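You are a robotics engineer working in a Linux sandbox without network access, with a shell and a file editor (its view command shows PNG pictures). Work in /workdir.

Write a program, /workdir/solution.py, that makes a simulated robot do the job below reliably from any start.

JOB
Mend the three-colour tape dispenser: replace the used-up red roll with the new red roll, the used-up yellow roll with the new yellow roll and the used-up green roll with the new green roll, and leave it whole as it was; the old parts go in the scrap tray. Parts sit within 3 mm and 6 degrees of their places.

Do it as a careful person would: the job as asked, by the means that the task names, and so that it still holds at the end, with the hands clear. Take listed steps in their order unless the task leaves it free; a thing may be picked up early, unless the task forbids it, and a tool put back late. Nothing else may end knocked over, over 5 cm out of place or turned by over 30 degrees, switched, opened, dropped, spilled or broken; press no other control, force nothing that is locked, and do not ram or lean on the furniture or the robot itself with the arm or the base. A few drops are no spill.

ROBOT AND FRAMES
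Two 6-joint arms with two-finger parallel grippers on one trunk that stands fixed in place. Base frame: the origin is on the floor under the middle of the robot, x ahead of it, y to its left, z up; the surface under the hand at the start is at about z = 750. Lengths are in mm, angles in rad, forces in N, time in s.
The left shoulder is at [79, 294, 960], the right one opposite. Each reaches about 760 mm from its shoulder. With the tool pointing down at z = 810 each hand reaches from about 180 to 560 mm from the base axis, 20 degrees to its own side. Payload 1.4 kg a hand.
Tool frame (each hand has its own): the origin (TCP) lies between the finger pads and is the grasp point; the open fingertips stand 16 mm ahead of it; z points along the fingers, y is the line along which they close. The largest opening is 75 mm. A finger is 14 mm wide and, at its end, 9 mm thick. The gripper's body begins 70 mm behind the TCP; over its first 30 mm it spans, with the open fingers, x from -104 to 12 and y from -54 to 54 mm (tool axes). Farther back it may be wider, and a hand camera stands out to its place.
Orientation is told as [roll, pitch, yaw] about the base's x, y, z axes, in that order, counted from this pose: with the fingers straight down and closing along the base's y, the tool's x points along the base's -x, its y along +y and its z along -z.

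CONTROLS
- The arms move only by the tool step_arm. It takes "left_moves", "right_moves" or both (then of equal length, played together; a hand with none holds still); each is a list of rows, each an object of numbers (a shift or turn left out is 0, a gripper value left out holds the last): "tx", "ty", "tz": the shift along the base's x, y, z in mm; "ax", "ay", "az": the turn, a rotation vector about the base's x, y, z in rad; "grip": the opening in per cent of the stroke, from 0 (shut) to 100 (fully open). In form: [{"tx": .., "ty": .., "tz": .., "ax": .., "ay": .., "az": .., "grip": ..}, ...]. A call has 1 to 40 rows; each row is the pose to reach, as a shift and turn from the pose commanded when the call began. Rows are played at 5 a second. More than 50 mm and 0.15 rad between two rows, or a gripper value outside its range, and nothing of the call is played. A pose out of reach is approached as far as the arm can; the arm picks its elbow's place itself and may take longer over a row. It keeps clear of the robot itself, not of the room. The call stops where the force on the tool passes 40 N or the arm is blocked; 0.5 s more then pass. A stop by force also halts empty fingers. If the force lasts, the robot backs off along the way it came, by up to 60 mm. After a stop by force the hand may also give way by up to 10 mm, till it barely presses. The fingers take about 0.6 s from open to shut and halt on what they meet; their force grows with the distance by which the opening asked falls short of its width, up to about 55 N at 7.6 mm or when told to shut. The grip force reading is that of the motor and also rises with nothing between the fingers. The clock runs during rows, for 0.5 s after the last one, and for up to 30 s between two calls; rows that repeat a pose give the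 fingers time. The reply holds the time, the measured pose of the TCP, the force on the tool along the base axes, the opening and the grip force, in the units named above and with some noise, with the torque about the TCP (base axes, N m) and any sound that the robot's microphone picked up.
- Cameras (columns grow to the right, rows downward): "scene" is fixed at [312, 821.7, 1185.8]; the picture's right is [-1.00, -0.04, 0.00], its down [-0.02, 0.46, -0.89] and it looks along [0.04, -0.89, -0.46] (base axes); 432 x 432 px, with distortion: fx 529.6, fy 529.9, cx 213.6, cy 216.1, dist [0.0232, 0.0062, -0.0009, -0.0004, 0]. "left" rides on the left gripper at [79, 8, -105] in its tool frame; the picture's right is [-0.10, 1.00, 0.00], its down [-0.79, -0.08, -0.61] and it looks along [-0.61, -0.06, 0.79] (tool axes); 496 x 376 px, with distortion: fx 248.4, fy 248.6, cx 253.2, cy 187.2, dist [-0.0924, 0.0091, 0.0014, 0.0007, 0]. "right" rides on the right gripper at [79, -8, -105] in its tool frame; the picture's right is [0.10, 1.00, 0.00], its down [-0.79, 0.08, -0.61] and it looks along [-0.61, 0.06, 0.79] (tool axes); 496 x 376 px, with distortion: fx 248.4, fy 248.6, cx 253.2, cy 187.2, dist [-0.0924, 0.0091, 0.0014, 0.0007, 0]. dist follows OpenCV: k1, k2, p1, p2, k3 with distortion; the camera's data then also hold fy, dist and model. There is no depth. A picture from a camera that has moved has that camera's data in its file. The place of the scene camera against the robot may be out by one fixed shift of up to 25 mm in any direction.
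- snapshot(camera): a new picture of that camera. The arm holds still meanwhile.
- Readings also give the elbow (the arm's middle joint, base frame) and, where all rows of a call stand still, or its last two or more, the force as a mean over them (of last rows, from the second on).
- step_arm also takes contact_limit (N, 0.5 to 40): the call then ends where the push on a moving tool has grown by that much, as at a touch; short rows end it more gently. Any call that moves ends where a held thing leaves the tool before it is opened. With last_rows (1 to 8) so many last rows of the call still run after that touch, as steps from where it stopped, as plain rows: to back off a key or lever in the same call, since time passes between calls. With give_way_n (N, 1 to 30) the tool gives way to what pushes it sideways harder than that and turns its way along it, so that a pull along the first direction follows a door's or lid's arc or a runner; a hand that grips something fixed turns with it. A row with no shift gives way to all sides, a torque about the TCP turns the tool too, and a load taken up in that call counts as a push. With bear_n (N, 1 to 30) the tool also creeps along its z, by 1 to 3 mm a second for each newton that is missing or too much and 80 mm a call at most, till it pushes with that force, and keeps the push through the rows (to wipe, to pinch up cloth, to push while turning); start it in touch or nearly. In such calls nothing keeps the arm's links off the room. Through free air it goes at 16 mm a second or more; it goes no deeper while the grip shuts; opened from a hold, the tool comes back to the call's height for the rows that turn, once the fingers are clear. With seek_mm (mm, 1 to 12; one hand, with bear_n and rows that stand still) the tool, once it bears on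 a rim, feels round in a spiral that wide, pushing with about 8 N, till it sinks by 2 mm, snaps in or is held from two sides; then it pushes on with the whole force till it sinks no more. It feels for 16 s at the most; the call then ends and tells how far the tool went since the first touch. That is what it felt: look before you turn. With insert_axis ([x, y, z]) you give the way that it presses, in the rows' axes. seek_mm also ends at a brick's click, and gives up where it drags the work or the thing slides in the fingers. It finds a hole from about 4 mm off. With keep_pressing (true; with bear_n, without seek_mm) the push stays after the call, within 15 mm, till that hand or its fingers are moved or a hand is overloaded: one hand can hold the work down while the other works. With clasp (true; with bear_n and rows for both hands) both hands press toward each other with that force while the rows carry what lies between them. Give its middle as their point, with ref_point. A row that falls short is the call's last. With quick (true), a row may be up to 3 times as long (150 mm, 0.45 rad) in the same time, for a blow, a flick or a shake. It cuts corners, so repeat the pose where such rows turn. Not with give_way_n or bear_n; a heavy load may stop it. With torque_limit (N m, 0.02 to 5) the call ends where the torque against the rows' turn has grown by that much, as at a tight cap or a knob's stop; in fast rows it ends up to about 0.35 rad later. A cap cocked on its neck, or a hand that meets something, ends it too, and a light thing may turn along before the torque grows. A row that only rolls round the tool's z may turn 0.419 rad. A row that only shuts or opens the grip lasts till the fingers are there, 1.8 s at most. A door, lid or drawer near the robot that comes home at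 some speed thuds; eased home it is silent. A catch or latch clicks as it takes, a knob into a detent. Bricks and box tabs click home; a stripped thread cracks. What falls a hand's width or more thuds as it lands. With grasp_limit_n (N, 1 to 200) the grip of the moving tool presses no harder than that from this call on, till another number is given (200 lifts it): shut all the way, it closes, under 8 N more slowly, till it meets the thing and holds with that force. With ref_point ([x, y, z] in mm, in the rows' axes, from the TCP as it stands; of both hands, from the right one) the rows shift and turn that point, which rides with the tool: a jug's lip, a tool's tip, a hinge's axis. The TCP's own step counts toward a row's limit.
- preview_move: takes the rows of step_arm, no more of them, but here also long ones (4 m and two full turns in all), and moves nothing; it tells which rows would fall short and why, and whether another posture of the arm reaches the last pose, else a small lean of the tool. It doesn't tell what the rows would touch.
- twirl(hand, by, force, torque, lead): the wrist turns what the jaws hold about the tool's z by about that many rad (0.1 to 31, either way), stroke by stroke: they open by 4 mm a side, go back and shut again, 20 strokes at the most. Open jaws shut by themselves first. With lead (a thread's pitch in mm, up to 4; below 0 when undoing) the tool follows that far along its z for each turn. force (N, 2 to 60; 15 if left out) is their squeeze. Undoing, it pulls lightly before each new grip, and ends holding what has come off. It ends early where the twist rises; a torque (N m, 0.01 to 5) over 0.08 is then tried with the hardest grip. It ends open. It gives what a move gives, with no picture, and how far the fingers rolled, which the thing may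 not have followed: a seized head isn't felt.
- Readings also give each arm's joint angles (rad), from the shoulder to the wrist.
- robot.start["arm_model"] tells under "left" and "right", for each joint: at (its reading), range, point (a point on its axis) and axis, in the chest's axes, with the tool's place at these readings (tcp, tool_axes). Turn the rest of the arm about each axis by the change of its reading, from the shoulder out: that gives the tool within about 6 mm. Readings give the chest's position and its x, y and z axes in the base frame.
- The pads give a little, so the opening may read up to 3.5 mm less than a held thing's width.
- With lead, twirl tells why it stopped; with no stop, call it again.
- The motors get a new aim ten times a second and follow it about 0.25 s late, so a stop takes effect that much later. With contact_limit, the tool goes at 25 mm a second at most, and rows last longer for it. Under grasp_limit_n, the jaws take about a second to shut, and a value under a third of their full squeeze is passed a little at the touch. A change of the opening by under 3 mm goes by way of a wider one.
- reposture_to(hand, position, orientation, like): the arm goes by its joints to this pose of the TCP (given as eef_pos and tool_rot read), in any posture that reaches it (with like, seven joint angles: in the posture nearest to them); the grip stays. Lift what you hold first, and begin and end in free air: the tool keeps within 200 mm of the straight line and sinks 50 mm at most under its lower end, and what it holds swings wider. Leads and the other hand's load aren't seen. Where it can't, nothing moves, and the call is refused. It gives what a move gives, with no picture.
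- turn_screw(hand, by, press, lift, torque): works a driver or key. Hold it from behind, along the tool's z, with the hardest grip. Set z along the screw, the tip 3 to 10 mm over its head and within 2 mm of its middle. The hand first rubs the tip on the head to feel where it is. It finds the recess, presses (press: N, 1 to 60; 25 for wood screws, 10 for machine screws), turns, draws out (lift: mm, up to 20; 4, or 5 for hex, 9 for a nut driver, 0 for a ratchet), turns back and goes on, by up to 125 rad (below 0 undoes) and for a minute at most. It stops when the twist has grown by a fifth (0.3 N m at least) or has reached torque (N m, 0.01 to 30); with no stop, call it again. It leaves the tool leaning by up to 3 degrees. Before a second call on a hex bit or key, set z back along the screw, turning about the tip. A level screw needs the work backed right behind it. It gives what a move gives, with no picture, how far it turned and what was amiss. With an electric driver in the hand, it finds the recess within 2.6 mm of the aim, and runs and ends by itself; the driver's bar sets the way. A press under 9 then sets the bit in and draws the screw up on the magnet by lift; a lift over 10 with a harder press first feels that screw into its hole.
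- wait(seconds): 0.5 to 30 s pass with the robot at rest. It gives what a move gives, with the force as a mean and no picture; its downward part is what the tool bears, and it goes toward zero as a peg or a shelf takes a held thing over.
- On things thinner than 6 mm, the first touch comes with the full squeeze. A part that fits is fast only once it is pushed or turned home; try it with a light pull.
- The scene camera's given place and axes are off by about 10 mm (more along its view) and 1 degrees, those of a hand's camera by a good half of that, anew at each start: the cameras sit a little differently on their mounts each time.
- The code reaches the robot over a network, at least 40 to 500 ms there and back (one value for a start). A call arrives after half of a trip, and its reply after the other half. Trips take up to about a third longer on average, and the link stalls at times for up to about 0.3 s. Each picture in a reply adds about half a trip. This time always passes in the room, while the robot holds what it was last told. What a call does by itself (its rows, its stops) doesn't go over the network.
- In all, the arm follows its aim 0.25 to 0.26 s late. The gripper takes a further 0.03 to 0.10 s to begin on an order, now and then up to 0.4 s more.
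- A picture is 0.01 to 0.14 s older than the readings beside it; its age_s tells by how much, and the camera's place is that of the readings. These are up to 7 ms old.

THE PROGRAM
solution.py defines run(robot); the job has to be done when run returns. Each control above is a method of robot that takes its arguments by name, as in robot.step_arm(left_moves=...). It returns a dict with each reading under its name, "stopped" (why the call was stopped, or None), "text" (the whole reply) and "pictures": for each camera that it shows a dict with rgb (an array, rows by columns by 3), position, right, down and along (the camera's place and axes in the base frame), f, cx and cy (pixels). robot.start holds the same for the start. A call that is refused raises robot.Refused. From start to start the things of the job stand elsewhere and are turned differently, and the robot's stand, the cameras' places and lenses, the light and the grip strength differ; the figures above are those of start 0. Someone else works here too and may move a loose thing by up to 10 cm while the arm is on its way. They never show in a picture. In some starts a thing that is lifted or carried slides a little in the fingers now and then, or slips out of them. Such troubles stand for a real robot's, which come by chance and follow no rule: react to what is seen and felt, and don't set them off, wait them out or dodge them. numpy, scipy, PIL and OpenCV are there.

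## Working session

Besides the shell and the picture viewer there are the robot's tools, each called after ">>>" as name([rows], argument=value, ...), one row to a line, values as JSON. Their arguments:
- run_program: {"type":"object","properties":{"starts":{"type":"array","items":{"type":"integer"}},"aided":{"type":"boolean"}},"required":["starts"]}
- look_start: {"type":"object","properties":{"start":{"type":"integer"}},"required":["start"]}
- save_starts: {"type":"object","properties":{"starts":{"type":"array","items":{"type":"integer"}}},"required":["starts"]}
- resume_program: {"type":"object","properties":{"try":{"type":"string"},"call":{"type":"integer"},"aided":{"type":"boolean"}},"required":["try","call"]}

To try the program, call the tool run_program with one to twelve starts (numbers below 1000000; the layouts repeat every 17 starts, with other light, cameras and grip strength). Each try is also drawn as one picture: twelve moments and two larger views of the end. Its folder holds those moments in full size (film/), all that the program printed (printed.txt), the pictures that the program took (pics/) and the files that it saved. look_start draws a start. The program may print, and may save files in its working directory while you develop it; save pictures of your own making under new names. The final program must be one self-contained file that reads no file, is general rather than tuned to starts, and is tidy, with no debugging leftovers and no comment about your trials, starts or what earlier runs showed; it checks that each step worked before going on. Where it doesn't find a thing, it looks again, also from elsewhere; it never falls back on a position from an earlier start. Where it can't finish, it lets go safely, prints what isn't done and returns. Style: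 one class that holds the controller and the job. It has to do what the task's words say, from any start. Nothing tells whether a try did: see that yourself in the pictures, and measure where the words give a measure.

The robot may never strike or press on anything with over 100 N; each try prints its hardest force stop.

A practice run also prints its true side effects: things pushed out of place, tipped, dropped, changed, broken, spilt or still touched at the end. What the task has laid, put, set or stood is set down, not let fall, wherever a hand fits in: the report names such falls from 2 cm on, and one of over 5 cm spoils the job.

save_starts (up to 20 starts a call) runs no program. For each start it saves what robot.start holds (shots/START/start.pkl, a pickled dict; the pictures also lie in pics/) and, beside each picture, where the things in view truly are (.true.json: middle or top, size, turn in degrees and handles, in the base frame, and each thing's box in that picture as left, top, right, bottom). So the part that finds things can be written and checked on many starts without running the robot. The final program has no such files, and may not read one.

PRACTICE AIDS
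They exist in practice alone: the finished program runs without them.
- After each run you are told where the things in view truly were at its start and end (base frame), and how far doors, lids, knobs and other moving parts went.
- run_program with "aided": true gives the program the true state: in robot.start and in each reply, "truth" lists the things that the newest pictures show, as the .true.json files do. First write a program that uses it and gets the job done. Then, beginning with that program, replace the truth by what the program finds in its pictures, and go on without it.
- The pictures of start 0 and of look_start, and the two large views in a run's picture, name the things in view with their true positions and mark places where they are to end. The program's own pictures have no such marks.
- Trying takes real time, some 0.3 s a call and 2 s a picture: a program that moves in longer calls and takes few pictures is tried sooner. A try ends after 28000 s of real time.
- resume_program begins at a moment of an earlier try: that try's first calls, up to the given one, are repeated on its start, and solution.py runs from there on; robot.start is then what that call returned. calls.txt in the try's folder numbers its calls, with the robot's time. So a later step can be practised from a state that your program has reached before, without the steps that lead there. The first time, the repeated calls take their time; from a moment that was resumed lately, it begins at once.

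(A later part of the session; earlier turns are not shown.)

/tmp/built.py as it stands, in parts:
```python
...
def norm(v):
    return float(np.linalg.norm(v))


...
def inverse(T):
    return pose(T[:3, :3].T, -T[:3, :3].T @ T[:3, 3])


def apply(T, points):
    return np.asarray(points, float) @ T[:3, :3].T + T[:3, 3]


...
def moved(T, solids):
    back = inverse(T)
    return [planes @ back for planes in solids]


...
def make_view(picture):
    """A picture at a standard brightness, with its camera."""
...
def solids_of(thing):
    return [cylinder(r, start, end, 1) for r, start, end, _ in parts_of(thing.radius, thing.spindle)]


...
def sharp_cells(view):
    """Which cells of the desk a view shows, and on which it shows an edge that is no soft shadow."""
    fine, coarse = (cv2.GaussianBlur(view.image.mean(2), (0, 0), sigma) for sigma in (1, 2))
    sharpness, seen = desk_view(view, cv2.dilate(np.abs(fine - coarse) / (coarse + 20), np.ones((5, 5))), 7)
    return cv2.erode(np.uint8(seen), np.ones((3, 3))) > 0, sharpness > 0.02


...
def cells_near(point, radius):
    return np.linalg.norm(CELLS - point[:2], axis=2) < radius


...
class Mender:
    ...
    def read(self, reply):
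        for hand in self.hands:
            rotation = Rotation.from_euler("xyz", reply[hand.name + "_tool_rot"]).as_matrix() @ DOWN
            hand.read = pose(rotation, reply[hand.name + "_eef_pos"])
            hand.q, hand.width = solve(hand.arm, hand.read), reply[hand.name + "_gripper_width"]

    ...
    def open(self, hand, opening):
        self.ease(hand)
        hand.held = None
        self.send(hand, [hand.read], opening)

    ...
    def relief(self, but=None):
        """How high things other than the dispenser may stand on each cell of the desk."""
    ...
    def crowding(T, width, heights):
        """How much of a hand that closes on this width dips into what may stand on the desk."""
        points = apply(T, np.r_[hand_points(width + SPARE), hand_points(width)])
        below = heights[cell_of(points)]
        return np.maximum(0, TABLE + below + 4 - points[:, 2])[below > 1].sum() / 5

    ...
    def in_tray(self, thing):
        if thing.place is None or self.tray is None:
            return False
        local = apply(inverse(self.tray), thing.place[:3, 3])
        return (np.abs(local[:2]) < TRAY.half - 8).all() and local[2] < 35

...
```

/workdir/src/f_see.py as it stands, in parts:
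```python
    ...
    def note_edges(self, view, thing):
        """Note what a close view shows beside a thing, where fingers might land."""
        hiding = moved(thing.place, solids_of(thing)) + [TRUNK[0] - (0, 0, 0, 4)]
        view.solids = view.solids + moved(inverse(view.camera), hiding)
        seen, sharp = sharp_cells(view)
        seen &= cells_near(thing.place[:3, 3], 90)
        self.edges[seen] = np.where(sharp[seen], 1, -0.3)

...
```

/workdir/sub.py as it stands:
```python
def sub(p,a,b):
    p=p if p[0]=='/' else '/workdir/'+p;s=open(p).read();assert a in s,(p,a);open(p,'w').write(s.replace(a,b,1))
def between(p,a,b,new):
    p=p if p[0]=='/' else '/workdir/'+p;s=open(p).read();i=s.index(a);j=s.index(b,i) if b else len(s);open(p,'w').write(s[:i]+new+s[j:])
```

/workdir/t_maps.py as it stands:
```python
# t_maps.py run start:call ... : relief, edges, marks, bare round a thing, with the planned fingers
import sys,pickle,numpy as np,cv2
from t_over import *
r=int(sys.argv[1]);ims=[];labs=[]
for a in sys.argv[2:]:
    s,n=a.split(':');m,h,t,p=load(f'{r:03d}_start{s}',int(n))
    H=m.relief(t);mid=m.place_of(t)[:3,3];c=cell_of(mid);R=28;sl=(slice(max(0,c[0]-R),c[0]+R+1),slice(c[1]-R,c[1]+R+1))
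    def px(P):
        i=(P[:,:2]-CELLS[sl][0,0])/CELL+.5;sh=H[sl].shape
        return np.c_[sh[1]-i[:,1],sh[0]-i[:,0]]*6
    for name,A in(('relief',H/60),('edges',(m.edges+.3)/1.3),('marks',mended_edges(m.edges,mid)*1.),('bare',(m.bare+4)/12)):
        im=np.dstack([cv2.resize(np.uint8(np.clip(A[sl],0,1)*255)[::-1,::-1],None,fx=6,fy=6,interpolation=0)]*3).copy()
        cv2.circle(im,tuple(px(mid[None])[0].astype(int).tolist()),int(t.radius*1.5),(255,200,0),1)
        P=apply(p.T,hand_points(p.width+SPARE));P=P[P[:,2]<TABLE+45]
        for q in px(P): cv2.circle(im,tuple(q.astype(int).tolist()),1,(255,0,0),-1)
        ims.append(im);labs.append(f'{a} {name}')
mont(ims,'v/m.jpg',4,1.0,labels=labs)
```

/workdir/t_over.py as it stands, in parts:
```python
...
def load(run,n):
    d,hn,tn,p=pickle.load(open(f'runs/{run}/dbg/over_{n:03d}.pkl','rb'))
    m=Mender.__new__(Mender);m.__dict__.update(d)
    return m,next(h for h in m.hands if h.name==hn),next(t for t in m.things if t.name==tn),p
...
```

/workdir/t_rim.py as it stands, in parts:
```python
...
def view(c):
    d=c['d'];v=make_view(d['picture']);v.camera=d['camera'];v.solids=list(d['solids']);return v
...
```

View /workdir/v/m.jpg

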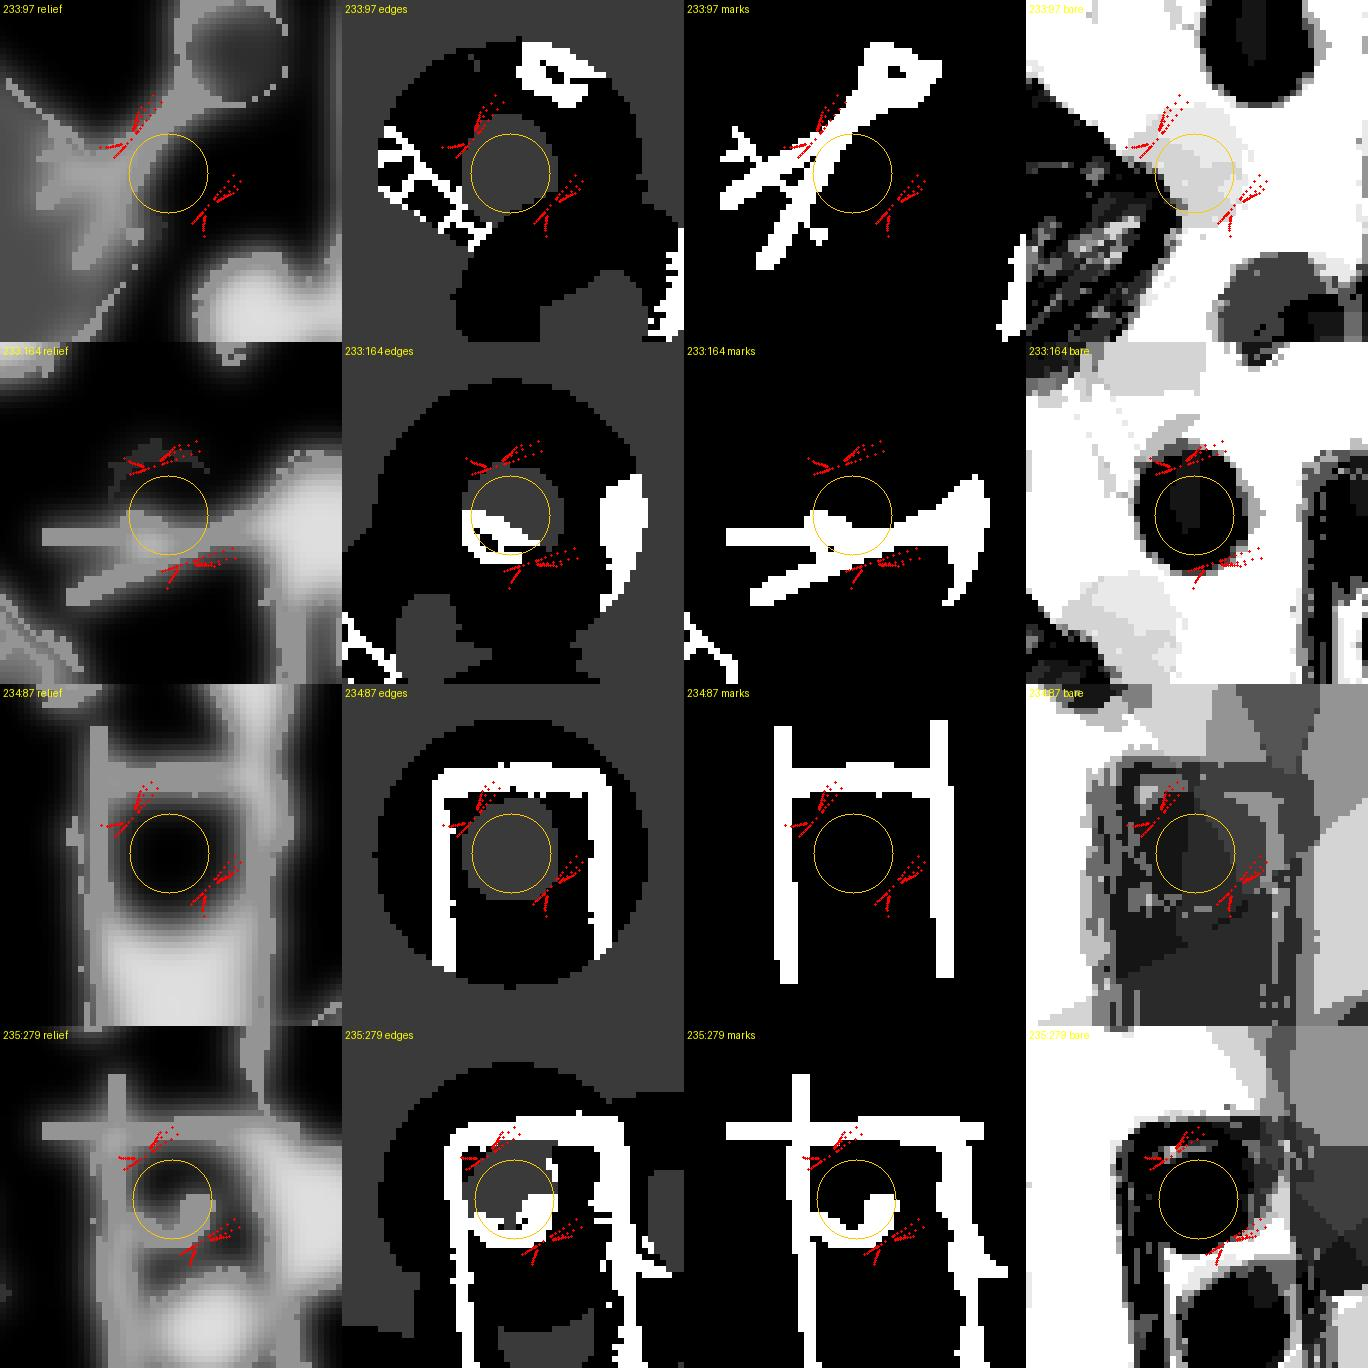

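```bash
cd /workdir && python3 - <<'E'
from sub import sub
sub('src/f_see.py','''        hiding = moved(thing.place, solids_of(thing)) + [TRUNK[0] - (0, 0, 0, 4)]
        view.solids = view.solids + moved(inverse(view.camera), hiding)
        seen, sharp = sharp_cells(view)
        seen &= cells_near(thing.place[:3, 3], 90)
''','''        hiding = [solid - (0, 0, 0, 0 if known is thing else 7) for known in self.things if known.place is not None
                  for solid in moved(known.place, solids_of(known))]
        view.solids = view.solids + moved(inverse(view.camera), hiding + [TRUNK[0] - (0, 0, 0, 4)])
        seen, sharp = sharp_cells(view)
        seen &= cells_near(thing.place[:3, 3], 90)
        self.edges[cells_near(thing.place[:3, 3], thing.radius + 3)] = 0
''')
E
cat > t_replay.py <<'E'
# replay the close views of a run with the present note_edges; print old and new crowding
import sys,glob,pickle,re,numpy as np
from t_over import *
r=int(sys.argv[1])
for d in sorted(glob.glob(f'runs/{r:03d}_start*')):
    E=None
    for f in sorted(glob.glob(d+'/dbg/over_*.pkl')):
        n=int(f[-7:-4]);m,h,t,p=load(d[5:],n)
        if m.bays[t.colour] is t or t.place is None or m.in_tray(t): continue
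        old=m.crowding(p.T,p.width,m.relief(t))
        m.edges=np.zeros_like(m.edges) if E is None else E
        for k in(n-4,n-2,n):
            g=glob.glob(f'{d}/dbg/{k:03d}_{h.name[0]}.pkl')
            if not g: continue
            s=pickle.load(open(g[0],'rb'))
            if not any(norm(apply(s['camera'],x[0][:3,3])-t.place[:3,3])<6 for x in s['fits']): continue
            v=make_view(s['picture']);v.camera=s['camera'];v.solids=s['solids'];m.note_edges(v,t)
        E=m.edges;new=m.crowding(p.T,p.width,m.relief(t))
        if max(old,new)>25: print(d[-3:],n,t.name,'%.0f -> %.0f'%(old,new))
E
python3 t_replay.py 40
```

```text
222 252 new green roll 165 -> 61
229 90 new red roll 55 -> 81
229 206 new yellow roll 35 -> 35
229 321 new green roll 77 -> 77
231 163 new yellow roll 65 -> 65
231 309 new green roll 41 -> 41
233 25 new red roll 32 -> 32
233 97 new red roll 517 -> 5
233 164 new yellow roll 422 -> 59
233 374 new green roll 32 -> 29
234 87 new red roll 147 -> 147
235 146 new yellow roll 199 -> 127
235 279 new green roll 415 -> 186
236 308 new green roll 56 -> 60
237 80 new red roll 108 -> 108
```

```bash
cd /workdir && python3 - <<'E'
s=open('t_replay.py').read()
s=s.replace("        if max(old,new)>25","        pickle.dump(E,open(f'/tmp/E_{r}_{d[-3:]}_{n}.pkl','wb'))\n        if max(old,new)>25")
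open('t_replay.py','w').write(s)
s=open('t_maps.py').read()
s=s.replace("    H=m.relief(t)","    if os.path.exists(f'/tmp/E_{r}_{s}_{n}.pkl'): m.edges=pickle.load(open(f'/tmp/E_{r}_{s}_{n}.pkl','rb'))\n    H=m.relief(t)").replace("import sys,","import os,sys,")
open('t_maps.py','w').write(s)
E
python3 t_replay.py 40 >/dev/null; python3 t_maps.py 40 222:252 229:90 235:146 235:279; ./G 40:222 244 262
```

```text
[245] approach left to 0 err [ 0.8 -1.2 -0.8] q3 1.32
[249] == inspect new yellow roll
[249] measure v249 0.95/88 [346.3 -85.5 794.6] ax[-16 99 4] off [ 0. 1. -0.1] 2.4deg
[250] == share_work new green roll
[250] keeper left
[250] == draw_spindle green
[250] == pick right new green roll
[252] measure v252 0.80/158 [ 371.4 -423.8 758.3] ax[ 1 1 100] off [-0.3 2.7 1.9] 0.8deg
[252] over right new green roll cost 482 crowd 165 walls 0 at [ 371.4 -423.8 758.3] y [100. 6. -1.]
[256] approach right to 0 err [ 1.2 -0.2 1.3] q3 2.07
[257] settle right 1 calls err [-0.1 0.6 -0.9] 0.2deg True
[258] shut right for 54.0 w 51.7 True other moved 
[260] held new green roll 0.93/156 [-1.9 0.4 13.3] ax[-25 1 -97] was [ 0.8 0. 12. ] ax[-26 0 -97] w 51.7 sp None
[260] == set_aside right
```

View /workdir/v/m.jpg

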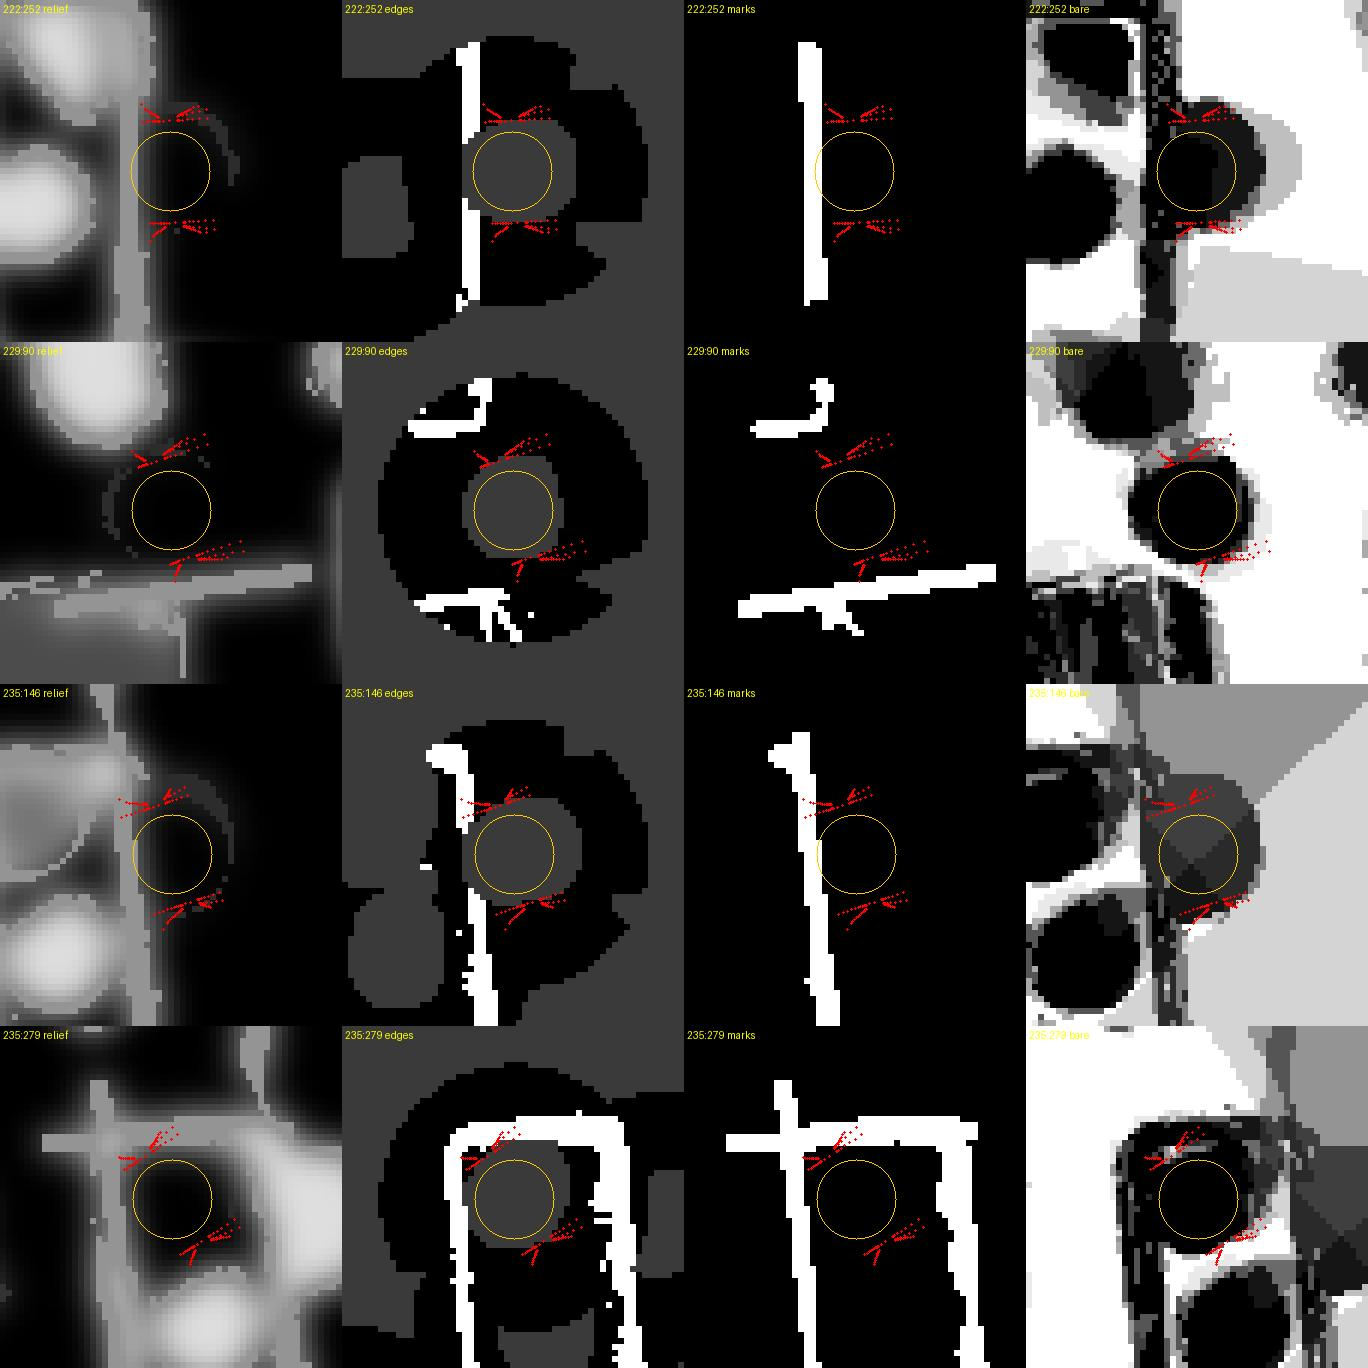

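```bash
cd /workdir && cat src/a_geometry.py src/b_vision.py
```

```text
"""Change the three rolls of a three-colour tape dispenser with two arms.

For each colour, one hand (the keeper) lifts the used-up roll out of its bay and the other (the helper)
draws the spindle from it. The core goes into the scrap tray. The helper threads the spindle into the
new roll, passes the roll to the keeper and pushes the spindle home; the keeper lowers it into the bay.

Things are found by their colours and measured by fitting the edges of their shapes in the pictures of
the hands' cameras. Every sight of the dispenser also corrects the arms' own readings.
"""
from collections import Counter
from contextlib import suppress
from functools import lru_cache
from itertools import chain, islice, product
from types import SimpleNamespace as Record

import cv2
import numpy as np
from scipy.spatial import ConvexHull
from scipy.spatial.transform import Rotation

# Lengths are in mm. Poses are 4 x 4 matrices. Rolls, cores and spindles have their axis along
# their own x, which points from the spindle's nose to its collar. The dispenser's frame has its
# origin in the middle spindle, x along the spindles, y toward the cutters and z up.
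COLOURS = ("red", "yellow", "green")
BAY = {"red": 54.0, "yellow": 0.0, "green": -54.0}
TABLE = 750.0
AXLE_HEIGHT = 45.0
ROLL, CORE, BORE, DRUM, COLLAR = 27.0, 17.0, 13.0, 12.5, 15.0  # Radii; a spindle is a drum with a collar.
HALF, NOSE, SPINDLE, PIN = 9.5, 15.5, 18.5, 24.5  # From the middle to a roll's face, the nose, collar and pins' ends.
TRAY = Record(half=np.array([85.0, 65.0]), floor=4.0, rim=25.0)
STROKE = 75.0
GLOSS = 0.35  # A shiny mantle mirrors its surroundings at the edges and looks this much thinner.
X, Y, Z = np.eye(3)
MIDDLE = X * 400 + Z * TABLE  # Of the part of the desk that both arms reach.
SIDE = {"left": 1, "right": -1}


# ---------------------------------------------------------------------------------- geometry

def unit(v):
    v = np.asarray(v, float)
    return v / np.maximum(np.linalg.norm(v, axis=-1, keepdims=True), 1e-9)


def norm(v):
    return float(np.linalg.norm(v))


def turn(vector):
    return cv2.Rodrigues(np.asarray(vector, float))[0]


def turn_of(matrix):
    return Rotation.from_matrix(matrix[:3, :3]).as_rotvec()


def pose(rotation=np.eye(3), at=(0, 0, 0)):
    T = np.eye(4)
    T[:3, :3], T[:3, 3] = rotation, at
    return T


def shift(vector):
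    return pose(at=vector)


def spin(axis, degrees):
    return pose(turn(unit(axis) * np.radians(degrees)))


def inverse(T):
    return pose(T[:3, :3].T, -T[:3, :3].T @ T[:3, 3])


def apply(T, points):
    return np.asarray(points, float) @ T[:3, :3].T + T[:3, 3]


def axis_pose(at, axis, up):
    """The pose at a point with its x along the axis and its z as near to `up` as can be."""
    x = unit(axis)
    z = unit(up - x * (x @ up))
    return pose(np.c_[x, np.cross(z, x), z], at)


def blend(A, B, share):
    rotation = turn(turn_of(B @ inverse(A)) * share) @ A[:3, :3]
    return pose(rotation, A[:3, 3] + (B[:3, 3] - A[:3, 3]) * share)


def difference(A, B):
    """The shift and the turn that lead from B to A."""
    return np.r_[A[:3, 3] - B[:3, 3], turn_of(A @ inverse(B))]


def apart(A, B):
    """The distance and the angle (rad) between two poses."""
    return norm(A[:3, 3] - B[:3, 3]), norm(turn_of(A @ inverse(B)))


def angle(a, b):
    return float(np.degrees(np.arccos(np.clip(unit(a) @ unit(b), -1, 1))))


def cheapest(options):
    """From pairs of a cost and a choice, the choice that costs least; None if there is none."""
    return min(options, key=lambda option: option[0], default=(0, None))[1]


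def lattice(*spans):
    """The points of a grid round the origin, given a reach and a step for each axis."""
    axes = [np.arange(-int(reach / step), int(reach / step) + 1) * step for reach, step in spans]
    return np.stack(np.meshgrid(*axes, indexing="ij"), -1).reshape(-1, len(axes))


def solid(corners, grow=0.0):
    """A convex body as rows of planes (n, d), with n.p + d < 0 inside."""
    planes = np.unique(ConvexHull(np.asarray(corners, float)).equations.round(5), axis=0)
    return planes - [0, 0, 0, grow]


def box(low, high):
    return np.r_[np.c_[np.eye(3), -np.asarray(high, float)], np.c_[-np.eye(3), low]]


def cylinder(radius, start, end, grow=0.0, sides=20):
    t = np.arange(sides) * 2 * np.pi / sides
    mantle = np.c_[np.zeros(sides), np.cos(t), np.sin(t), np.full(sides, -radius)]
    return np.r_[mantle, [[-1, 0, 0, start], [1, 0, 0, -end]]] - [0, 0, 0, grow]


def moved(T, solids):
    back = inverse(T)
    return [planes @ back for planes in solids]


def clearance(points, solids):
    """About the least distance between the points and the solids; below zero inside."""
    return min([(points @ s[:, :3].T + s[:, 3]).max(1).min() for s in solids], default=999.0)


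def entry(points, planes):
    """At which share of its way from the origin each point's ray enters a solid; infinite if never."""
    slope = points @ planes[:, :3].T
    slope = np.where(np.abs(slope) < 1e-9, 1e-9, slope)
    shares = -planes[:, 3] / slope
    enters = np.where(slope < 0, shares, 0).max(1)
    return np.where(enters < np.where(slope > 0, shares, np.inf).min(1), enters, np.inf)


# -------------------------------------------------------------------------------- kinematics

def make_arm(model, chest):
    """An arm that turns, bends three times in an upright plane, leans out of it and rolls."""
    used = [i for i, axis in enumerate(model["axis"]) if norm(axis) > 0.5]
    u, _, vt = np.linalg.svd(np.array(model["tool_axes"]).T)
    points, axes = apply(chest, model["point"])[used], unit(np.array(model["axis"])[used] @ chest[:3, :3].T)
    tool = chest @ pose(u @ vt, model["tcp"])
    wrist = points[5] + axes[5] * ((points[4] - points[5]) @ axes[5])
    flat, sense = unit((wrist - points[0]) * (1, 1, 0)) + 1j * Z, -np.sign(axes[0][2])
    arm = Record(zero=np.array(model["at"])[used], range=np.array(model["range"])[used],
                 points=points, axes=axes, tool=tool, wrist=apply(inverse(tool), wrist),
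                 shoulder=(points[1] - points[0]) @ flat, links=np.abs(np.diff(points[1:4] @ flat)),
                 offset=(wrist - points[3]) @ flat / (sense * axes[4] @ flat),
                 senses=np.array([sense, 1, 1, 1, sense, sense]))
    arm.start = link_angles(arm, tool)
    return arm


def link_angles(arm, T):
    """The joints' angles, but for their zeros, at one or many poses of the tool."""
    x, z = T[..., :3, 0], T[..., :3, 2]
    wrist = T[..., :3, :3] @ arm.wrist + T[..., :3, 3] - arm.points[0]
    out = unit(wrist * (1, 1, 0))
    across, flat = np.cross(Z, out), out + 1j * Z
    ahead = unit(np.cross(z, across))
    hand, (upper, fore) = (ahead * flat).sum(-1), arm.links
    span = (wrist * flat).sum(-1) - arm.shoulder - arm.offset * hand
    bend = np.arccos(np.clip((upper ** 2 + abs(span) ** 2 - fore ** 2) / (2 * upper * abs(span)), -1, 1))
    first = np.angle(span) + bend
    second = np.angle(span - upper * np.exp(1j * first))
    return np.stack([-np.arctan2(out[..., 1], out[..., 0]), -first, first - second, second - np.angle(hand),
                     np.arcsin(np.clip((z * across).sum(-1), -1, 1)),
                     np.arctan2((np.cross(ahead, x) * z).sum(-1), -(ahead * x).sum(-1))], -1)


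def solve(arm, T):
    """The joint angles for one or many poses of the tool."""
    q, middle = arm.zero + arm.senses * (link_angles(arm, T) - arm.start), arm.range.mean(1)
    return (q - middle + np.pi) % (2 * np.pi) - np.pi + middle


def margin(arm, q):
    """How far (rad) joint angles are from their limits and from a straight elbow."""
    return np.minimum(np.minimum(q - arm.range[:, 0], arm.range[:, 1] - q).min(-1), q[..., 2] - 0.4)


def forward(arm, q):
    """The tool's pose, and a point and the direction of each joint's axis."""
    R, t, points, axes = np.eye(3), np.zeros(3), [], []
    for point, axis, change in zip(arm.points, arm.axes, q - arm.zero):
        points.append(R @ point + t)
        axes.append(R @ axis)
        R = R @ turn(axis * change)
        t = points[-1] - R @ point
    return pose(R, t) @ arm.tool, np.array(points), np.array(axes)


def joint_loads(arm, q):
    """A rough guess of the torque (N m) that the arm's weight puts on each joint."""
    T, points, axes = forward(arm, q)
    masses = [(1, points[1:3].mean(0), 1.2), (2, points[2:4].mean(0), 1.0),
              (3, points[3:5].mean(0), 0.45), (5, apply(T, (-40, 0, -120)), 1.0)]
    return np.array([sum(axes[j] @ np.cross(at - points[j], -Z * 9.81e-3 * mass)
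                         for link, at, mass in masses if link >= j) for j in range(6)])


def joint_errors(terms, loads):
    """True less read joint angles: an offset, a sag under load and the play taken up by it."""
    offset, sag, play = np.reshape(terms, (3, 6))
    return offset + sag * loads + play * np.tanh(loads / 0.1)


# ------------------------------------------------------------------- fitting edges in pictures
# A model maps the eye's place (in the model's frame) to its edges and its solids. Edges are four
# arrays: points, directions, the way to the edge's inner side, and the change of colour that is
# expected on going there (zero for any).

LIGHT, DARK, ANY = np.ones(3) / 3, -np.ones(3) / 3, np.zeros(3)
HUE = {"red": np.array([0.8, -0.6, -0.2]), "yellow": np.array([0.4, 0.3, -0.7]),
       "green": np.array([-0.7, 0.8, -0.1])}


def make_view(picture):
    """A picture at a standard brightness, with its camera."""
    u, _, vt = np.linalg.svd(np.c_[picture["right"], picture["down"], picture["along"]])
    image = np.asarray(picture["rgb"], np.float32)
    sample = image[:int(0.45 * len(image))].reshape(-1, 3)
    return Record(image=image * (120 / max(np.percentile(sample.mean(1), 70), 40)),
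                  camera=pose(u @ vt, picture["position"]), solids=[], slopes={}, tapes={},
                  focal=np.array([picture["f"], picture.get("fy", picture["f"])]),
                  centre=np.array([picture["cx"], picture["cy"]]),
                  dist=np.array(picture.get("dist", np.zeros(5)), float))


def project(view, points):
    depth = np.maximum(points[..., 2], 1.0)
    x, y = points[..., 0] / depth, points[..., 1] / depth
    k1, k2, p1, p2, k3 = view.dist
    r = np.minimum(x * x + y * y, 3.0)
    bent = [x * k + 2 * p1 * x * y + p2 * (r + 2 * x * x), y * k + p1 * (r + 2 * y * y) + 2 * p2 * x * y]
    return np.stack(bent, -1) * view.focal + view.centre


def on_level(view, pixels, height):
    """Where the rays of the pixels meet a level plane, in the base frame."""
    K = np.array([[view.focal[0], 0, view.centre[0]], [0, view.focal[1], view.centre[1]], [0, 0, 1]])
    flat = cv2.undistortPoints(np.asarray(pixels, float).reshape(-1, 1, 2), K, view.dist)[:, 0]
    rays = np.c_[flat, np.ones(len(flat))] @ view.camera[:3, :3].T
    eye = view.camera[:3, 3]
    return eye + rays * ((height - eye[2]) / np.minimum(rays[:, 2:], -1e-3))


def in_sight(view, points, solids=(), border=4):
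    """The pixels of points given in the camera's frame, and which of them can be seen."""
    pixels = project(view, points)
    size = np.array(view.image.shape[1::-1])
    seen = (points[:, 2] > 20) & (pixels > border).all(1) & (pixels < size - 1 - border).all(1)
    for planes in [*solids, *view.solids]:
        seen[seen] = entry(points[seen], planes) >= 1
    return pixels, seen


def visible_edges(view, model, T):
    """The points of a model's edges that can be seen, with their pixels, normals and changes of colour."""
    (points, along, inward, change), solids = model(inverse(T)[:3, 3])
    pixels, seen = in_sight(view, apply(T, points), moved(T, solids))
    points, along, inward, change, pixels = (a[seen] for a in (points, along, inward, change, pixels))
    normals = unit(project(view, apply(T, points + 0.1 * along)) - pixels)[:, ::-1] * [-1, 1]
    inside = project(view, apply(T, points + 0.1 * inward)) - pixels
    return points, pixels, normals * np.where((inside * normals).sum(1) < 0, -1, 1)[:, None], change


def edge_strength(step, change):
    return np.where(np.abs(change).sum(-1) > 0, (step * change).sum(-1), np.abs(step).mean(-1))


def search_edges(view, pixels, normals, change, reach):
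    """The offsets and strengths of the four best edges along each normal."""
    offsets = np.arange(-reach - 1.5, reach + 1.51, 0.5)
    profile = 0
    for aside in (-1, 0, 1):
        at = (pixels + aside * normals[:, ::-1] * [-1, 1])[:, None] + normals[:, None] * offsets[:, None]
        profile += cv2.remap(view.image, at.astype(np.float32), None, cv2.INTER_LINEAR,
                             borderMode=cv2.BORDER_REPLICATE) / 3
    step = (profile[:, 4:] + profile[:, 3:-1] - profile[:, 1:-3] - profile[:, :-4]) / 2
    strength = edge_strength(step, change[:, None])
    a, b, c = strength[:, :-2], strength[:, 1:-1], strength[:, 2:]
    peaks = np.where((b > a) & (b >= c) & (b > 3), b, 0)
    places = offsets[3:-3] + np.clip(0.25 * (a - c) / np.minimum(a - 2 * b + c, -1e-6), -0.5, 0.5)
    best = np.argsort(-peaks, 1)[:, :4]
    return np.take_along_axis(places, best, 1), np.take_along_axis(peaks, best, 1)


def track(view, model, start, slack, play, reaches=(5, 3, 2), prior=None):
    """Refine a pose (camera frame) that is known to about `slack` mm and `play` rad."""
    T, prior = start, start if prior is None else prior
    stiffness = np.diag(1 / np.repeat([slack, play], 3) ** 2)
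    for reach in reaches:
        points, pixels, normals, change = visible_edges(view, model, T)
        if len(points) < 12:
            return Record(T=T, score=0.0, count=0)
        offsets, strength = search_edges(view, pixels, normals, change, reach)
        aims, rows = (pixels * normals).sum(1)[:, None] + offsets, np.arange(len(points))
        for k in range(6):
            sigma = max(0.5, 0.5 * reach * 0.75 ** k)
            placed = apply(T, points)
            pixels = project(view, placed)
            misses = aims - (pixels * normals).sum(1)[:, None]
            weights = np.minimum(strength / 25, 1) / (1 + (misses / sigma) ** 2) ** 2
            pick = weights.argmax(1)
            miss, weight = misses[rows, pick], weights[rows, pick] / (2 * sigma) ** 2
            G = np.stack([((project(view, placed + e / 20) - pixels) * normals).sum(1) * 20
                          for e in np.eye(3)], 1)
            J = np.c_[G, np.cross(placed - T[:3, 3], G)]
            H = J.T @ (J * weight[:, None]) + stiffness
            step = np.linalg.solve(H, J.T @ (weight * miss) + stiffness @ difference(prior, T))
            T = pose(turn(step[3:]) @ T[:3, :3], T[:3, 3] + step[:3])
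    good = (np.abs(miss) < 1) & (strength[rows, pick] > 5)
    return Record(T=T, score=good.mean(), count=good.sum(), spread=np.linalg.inv(H))


def sweep(view, model, T, slack, keep, rough=False):
    """The poses within `slack` mm at which the model's edges lie best on the picture's, with scores."""
    points, _, normals, change = visible_edges(view, model, T)
    if len(points) < 12:
        return []
    size = max(norm(T[:3, 3]), 50) / view.focal[0]
    step = max(1.5 * size, slack / (5 if rough else 12))
    shifts = lattice((0 if rough else slack, max(4 * step, slack / 3)), (slack, step), (slack, step))
    shifts = apply(axis_pose((0, 0, 0), T[:3, 3], Y), shifts)
    blur = 1.5 if step < 2 * size else 2.5
    if blur not in view.slopes:
        soft = cv2.GaussianBlur(view.image, (0, 0), blur) * blur / 3.2
        view.slopes[blur] = np.dstack([cv2.Sobel(soft, -1, 1, 0), cv2.Sobel(soft, -1, 0, 1)])
    few = np.unique(np.linspace(0, len(points) - 1, 100).astype(int))
    pixels = np.rint(project(view, apply(T, points[few]) + shifts[:, None])).astype(int)
    pixels = np.clip(pixels, 0, np.array(view.image.shape[1::-1]) - 1)
    either = ~change[few].any(1)
    weights = normals[few, :, None] * np.where(either[:, None], LIGHT, change[few])[:, None]
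    strength = np.einsum("spk,pk->sp", view.slopes[blur][pixels[..., 1], pixels[..., 0]], weights.reshape(-1, 6))
    scores = np.clip(np.where(either, abs(strength), strength) / 20, -0.3, 1).sum(1) / (len(few) + 20)
    found = []
    for _ in range(keep):
        best = scores.argmax()
        found.append(Record(T=shift(shifts[best]) @ T, score=scores[best]))
        scores[np.abs(pixels - pixels[best]).max((1, 2)) < 3 * blur] = -1
    return found


def fit(view, model, guess, slack, play, keep=3):
    """Find a model within `slack` mm of a guessed pose in the camera's frame."""
    starts = [guess] + [start.T for start in sweep(view, model, guess, slack, keep)]
    fits = [track(view, model, T, slack, play, prior=guess) for T in starts]
    return max(fits, key=lambda f: f.count * f.score)
```

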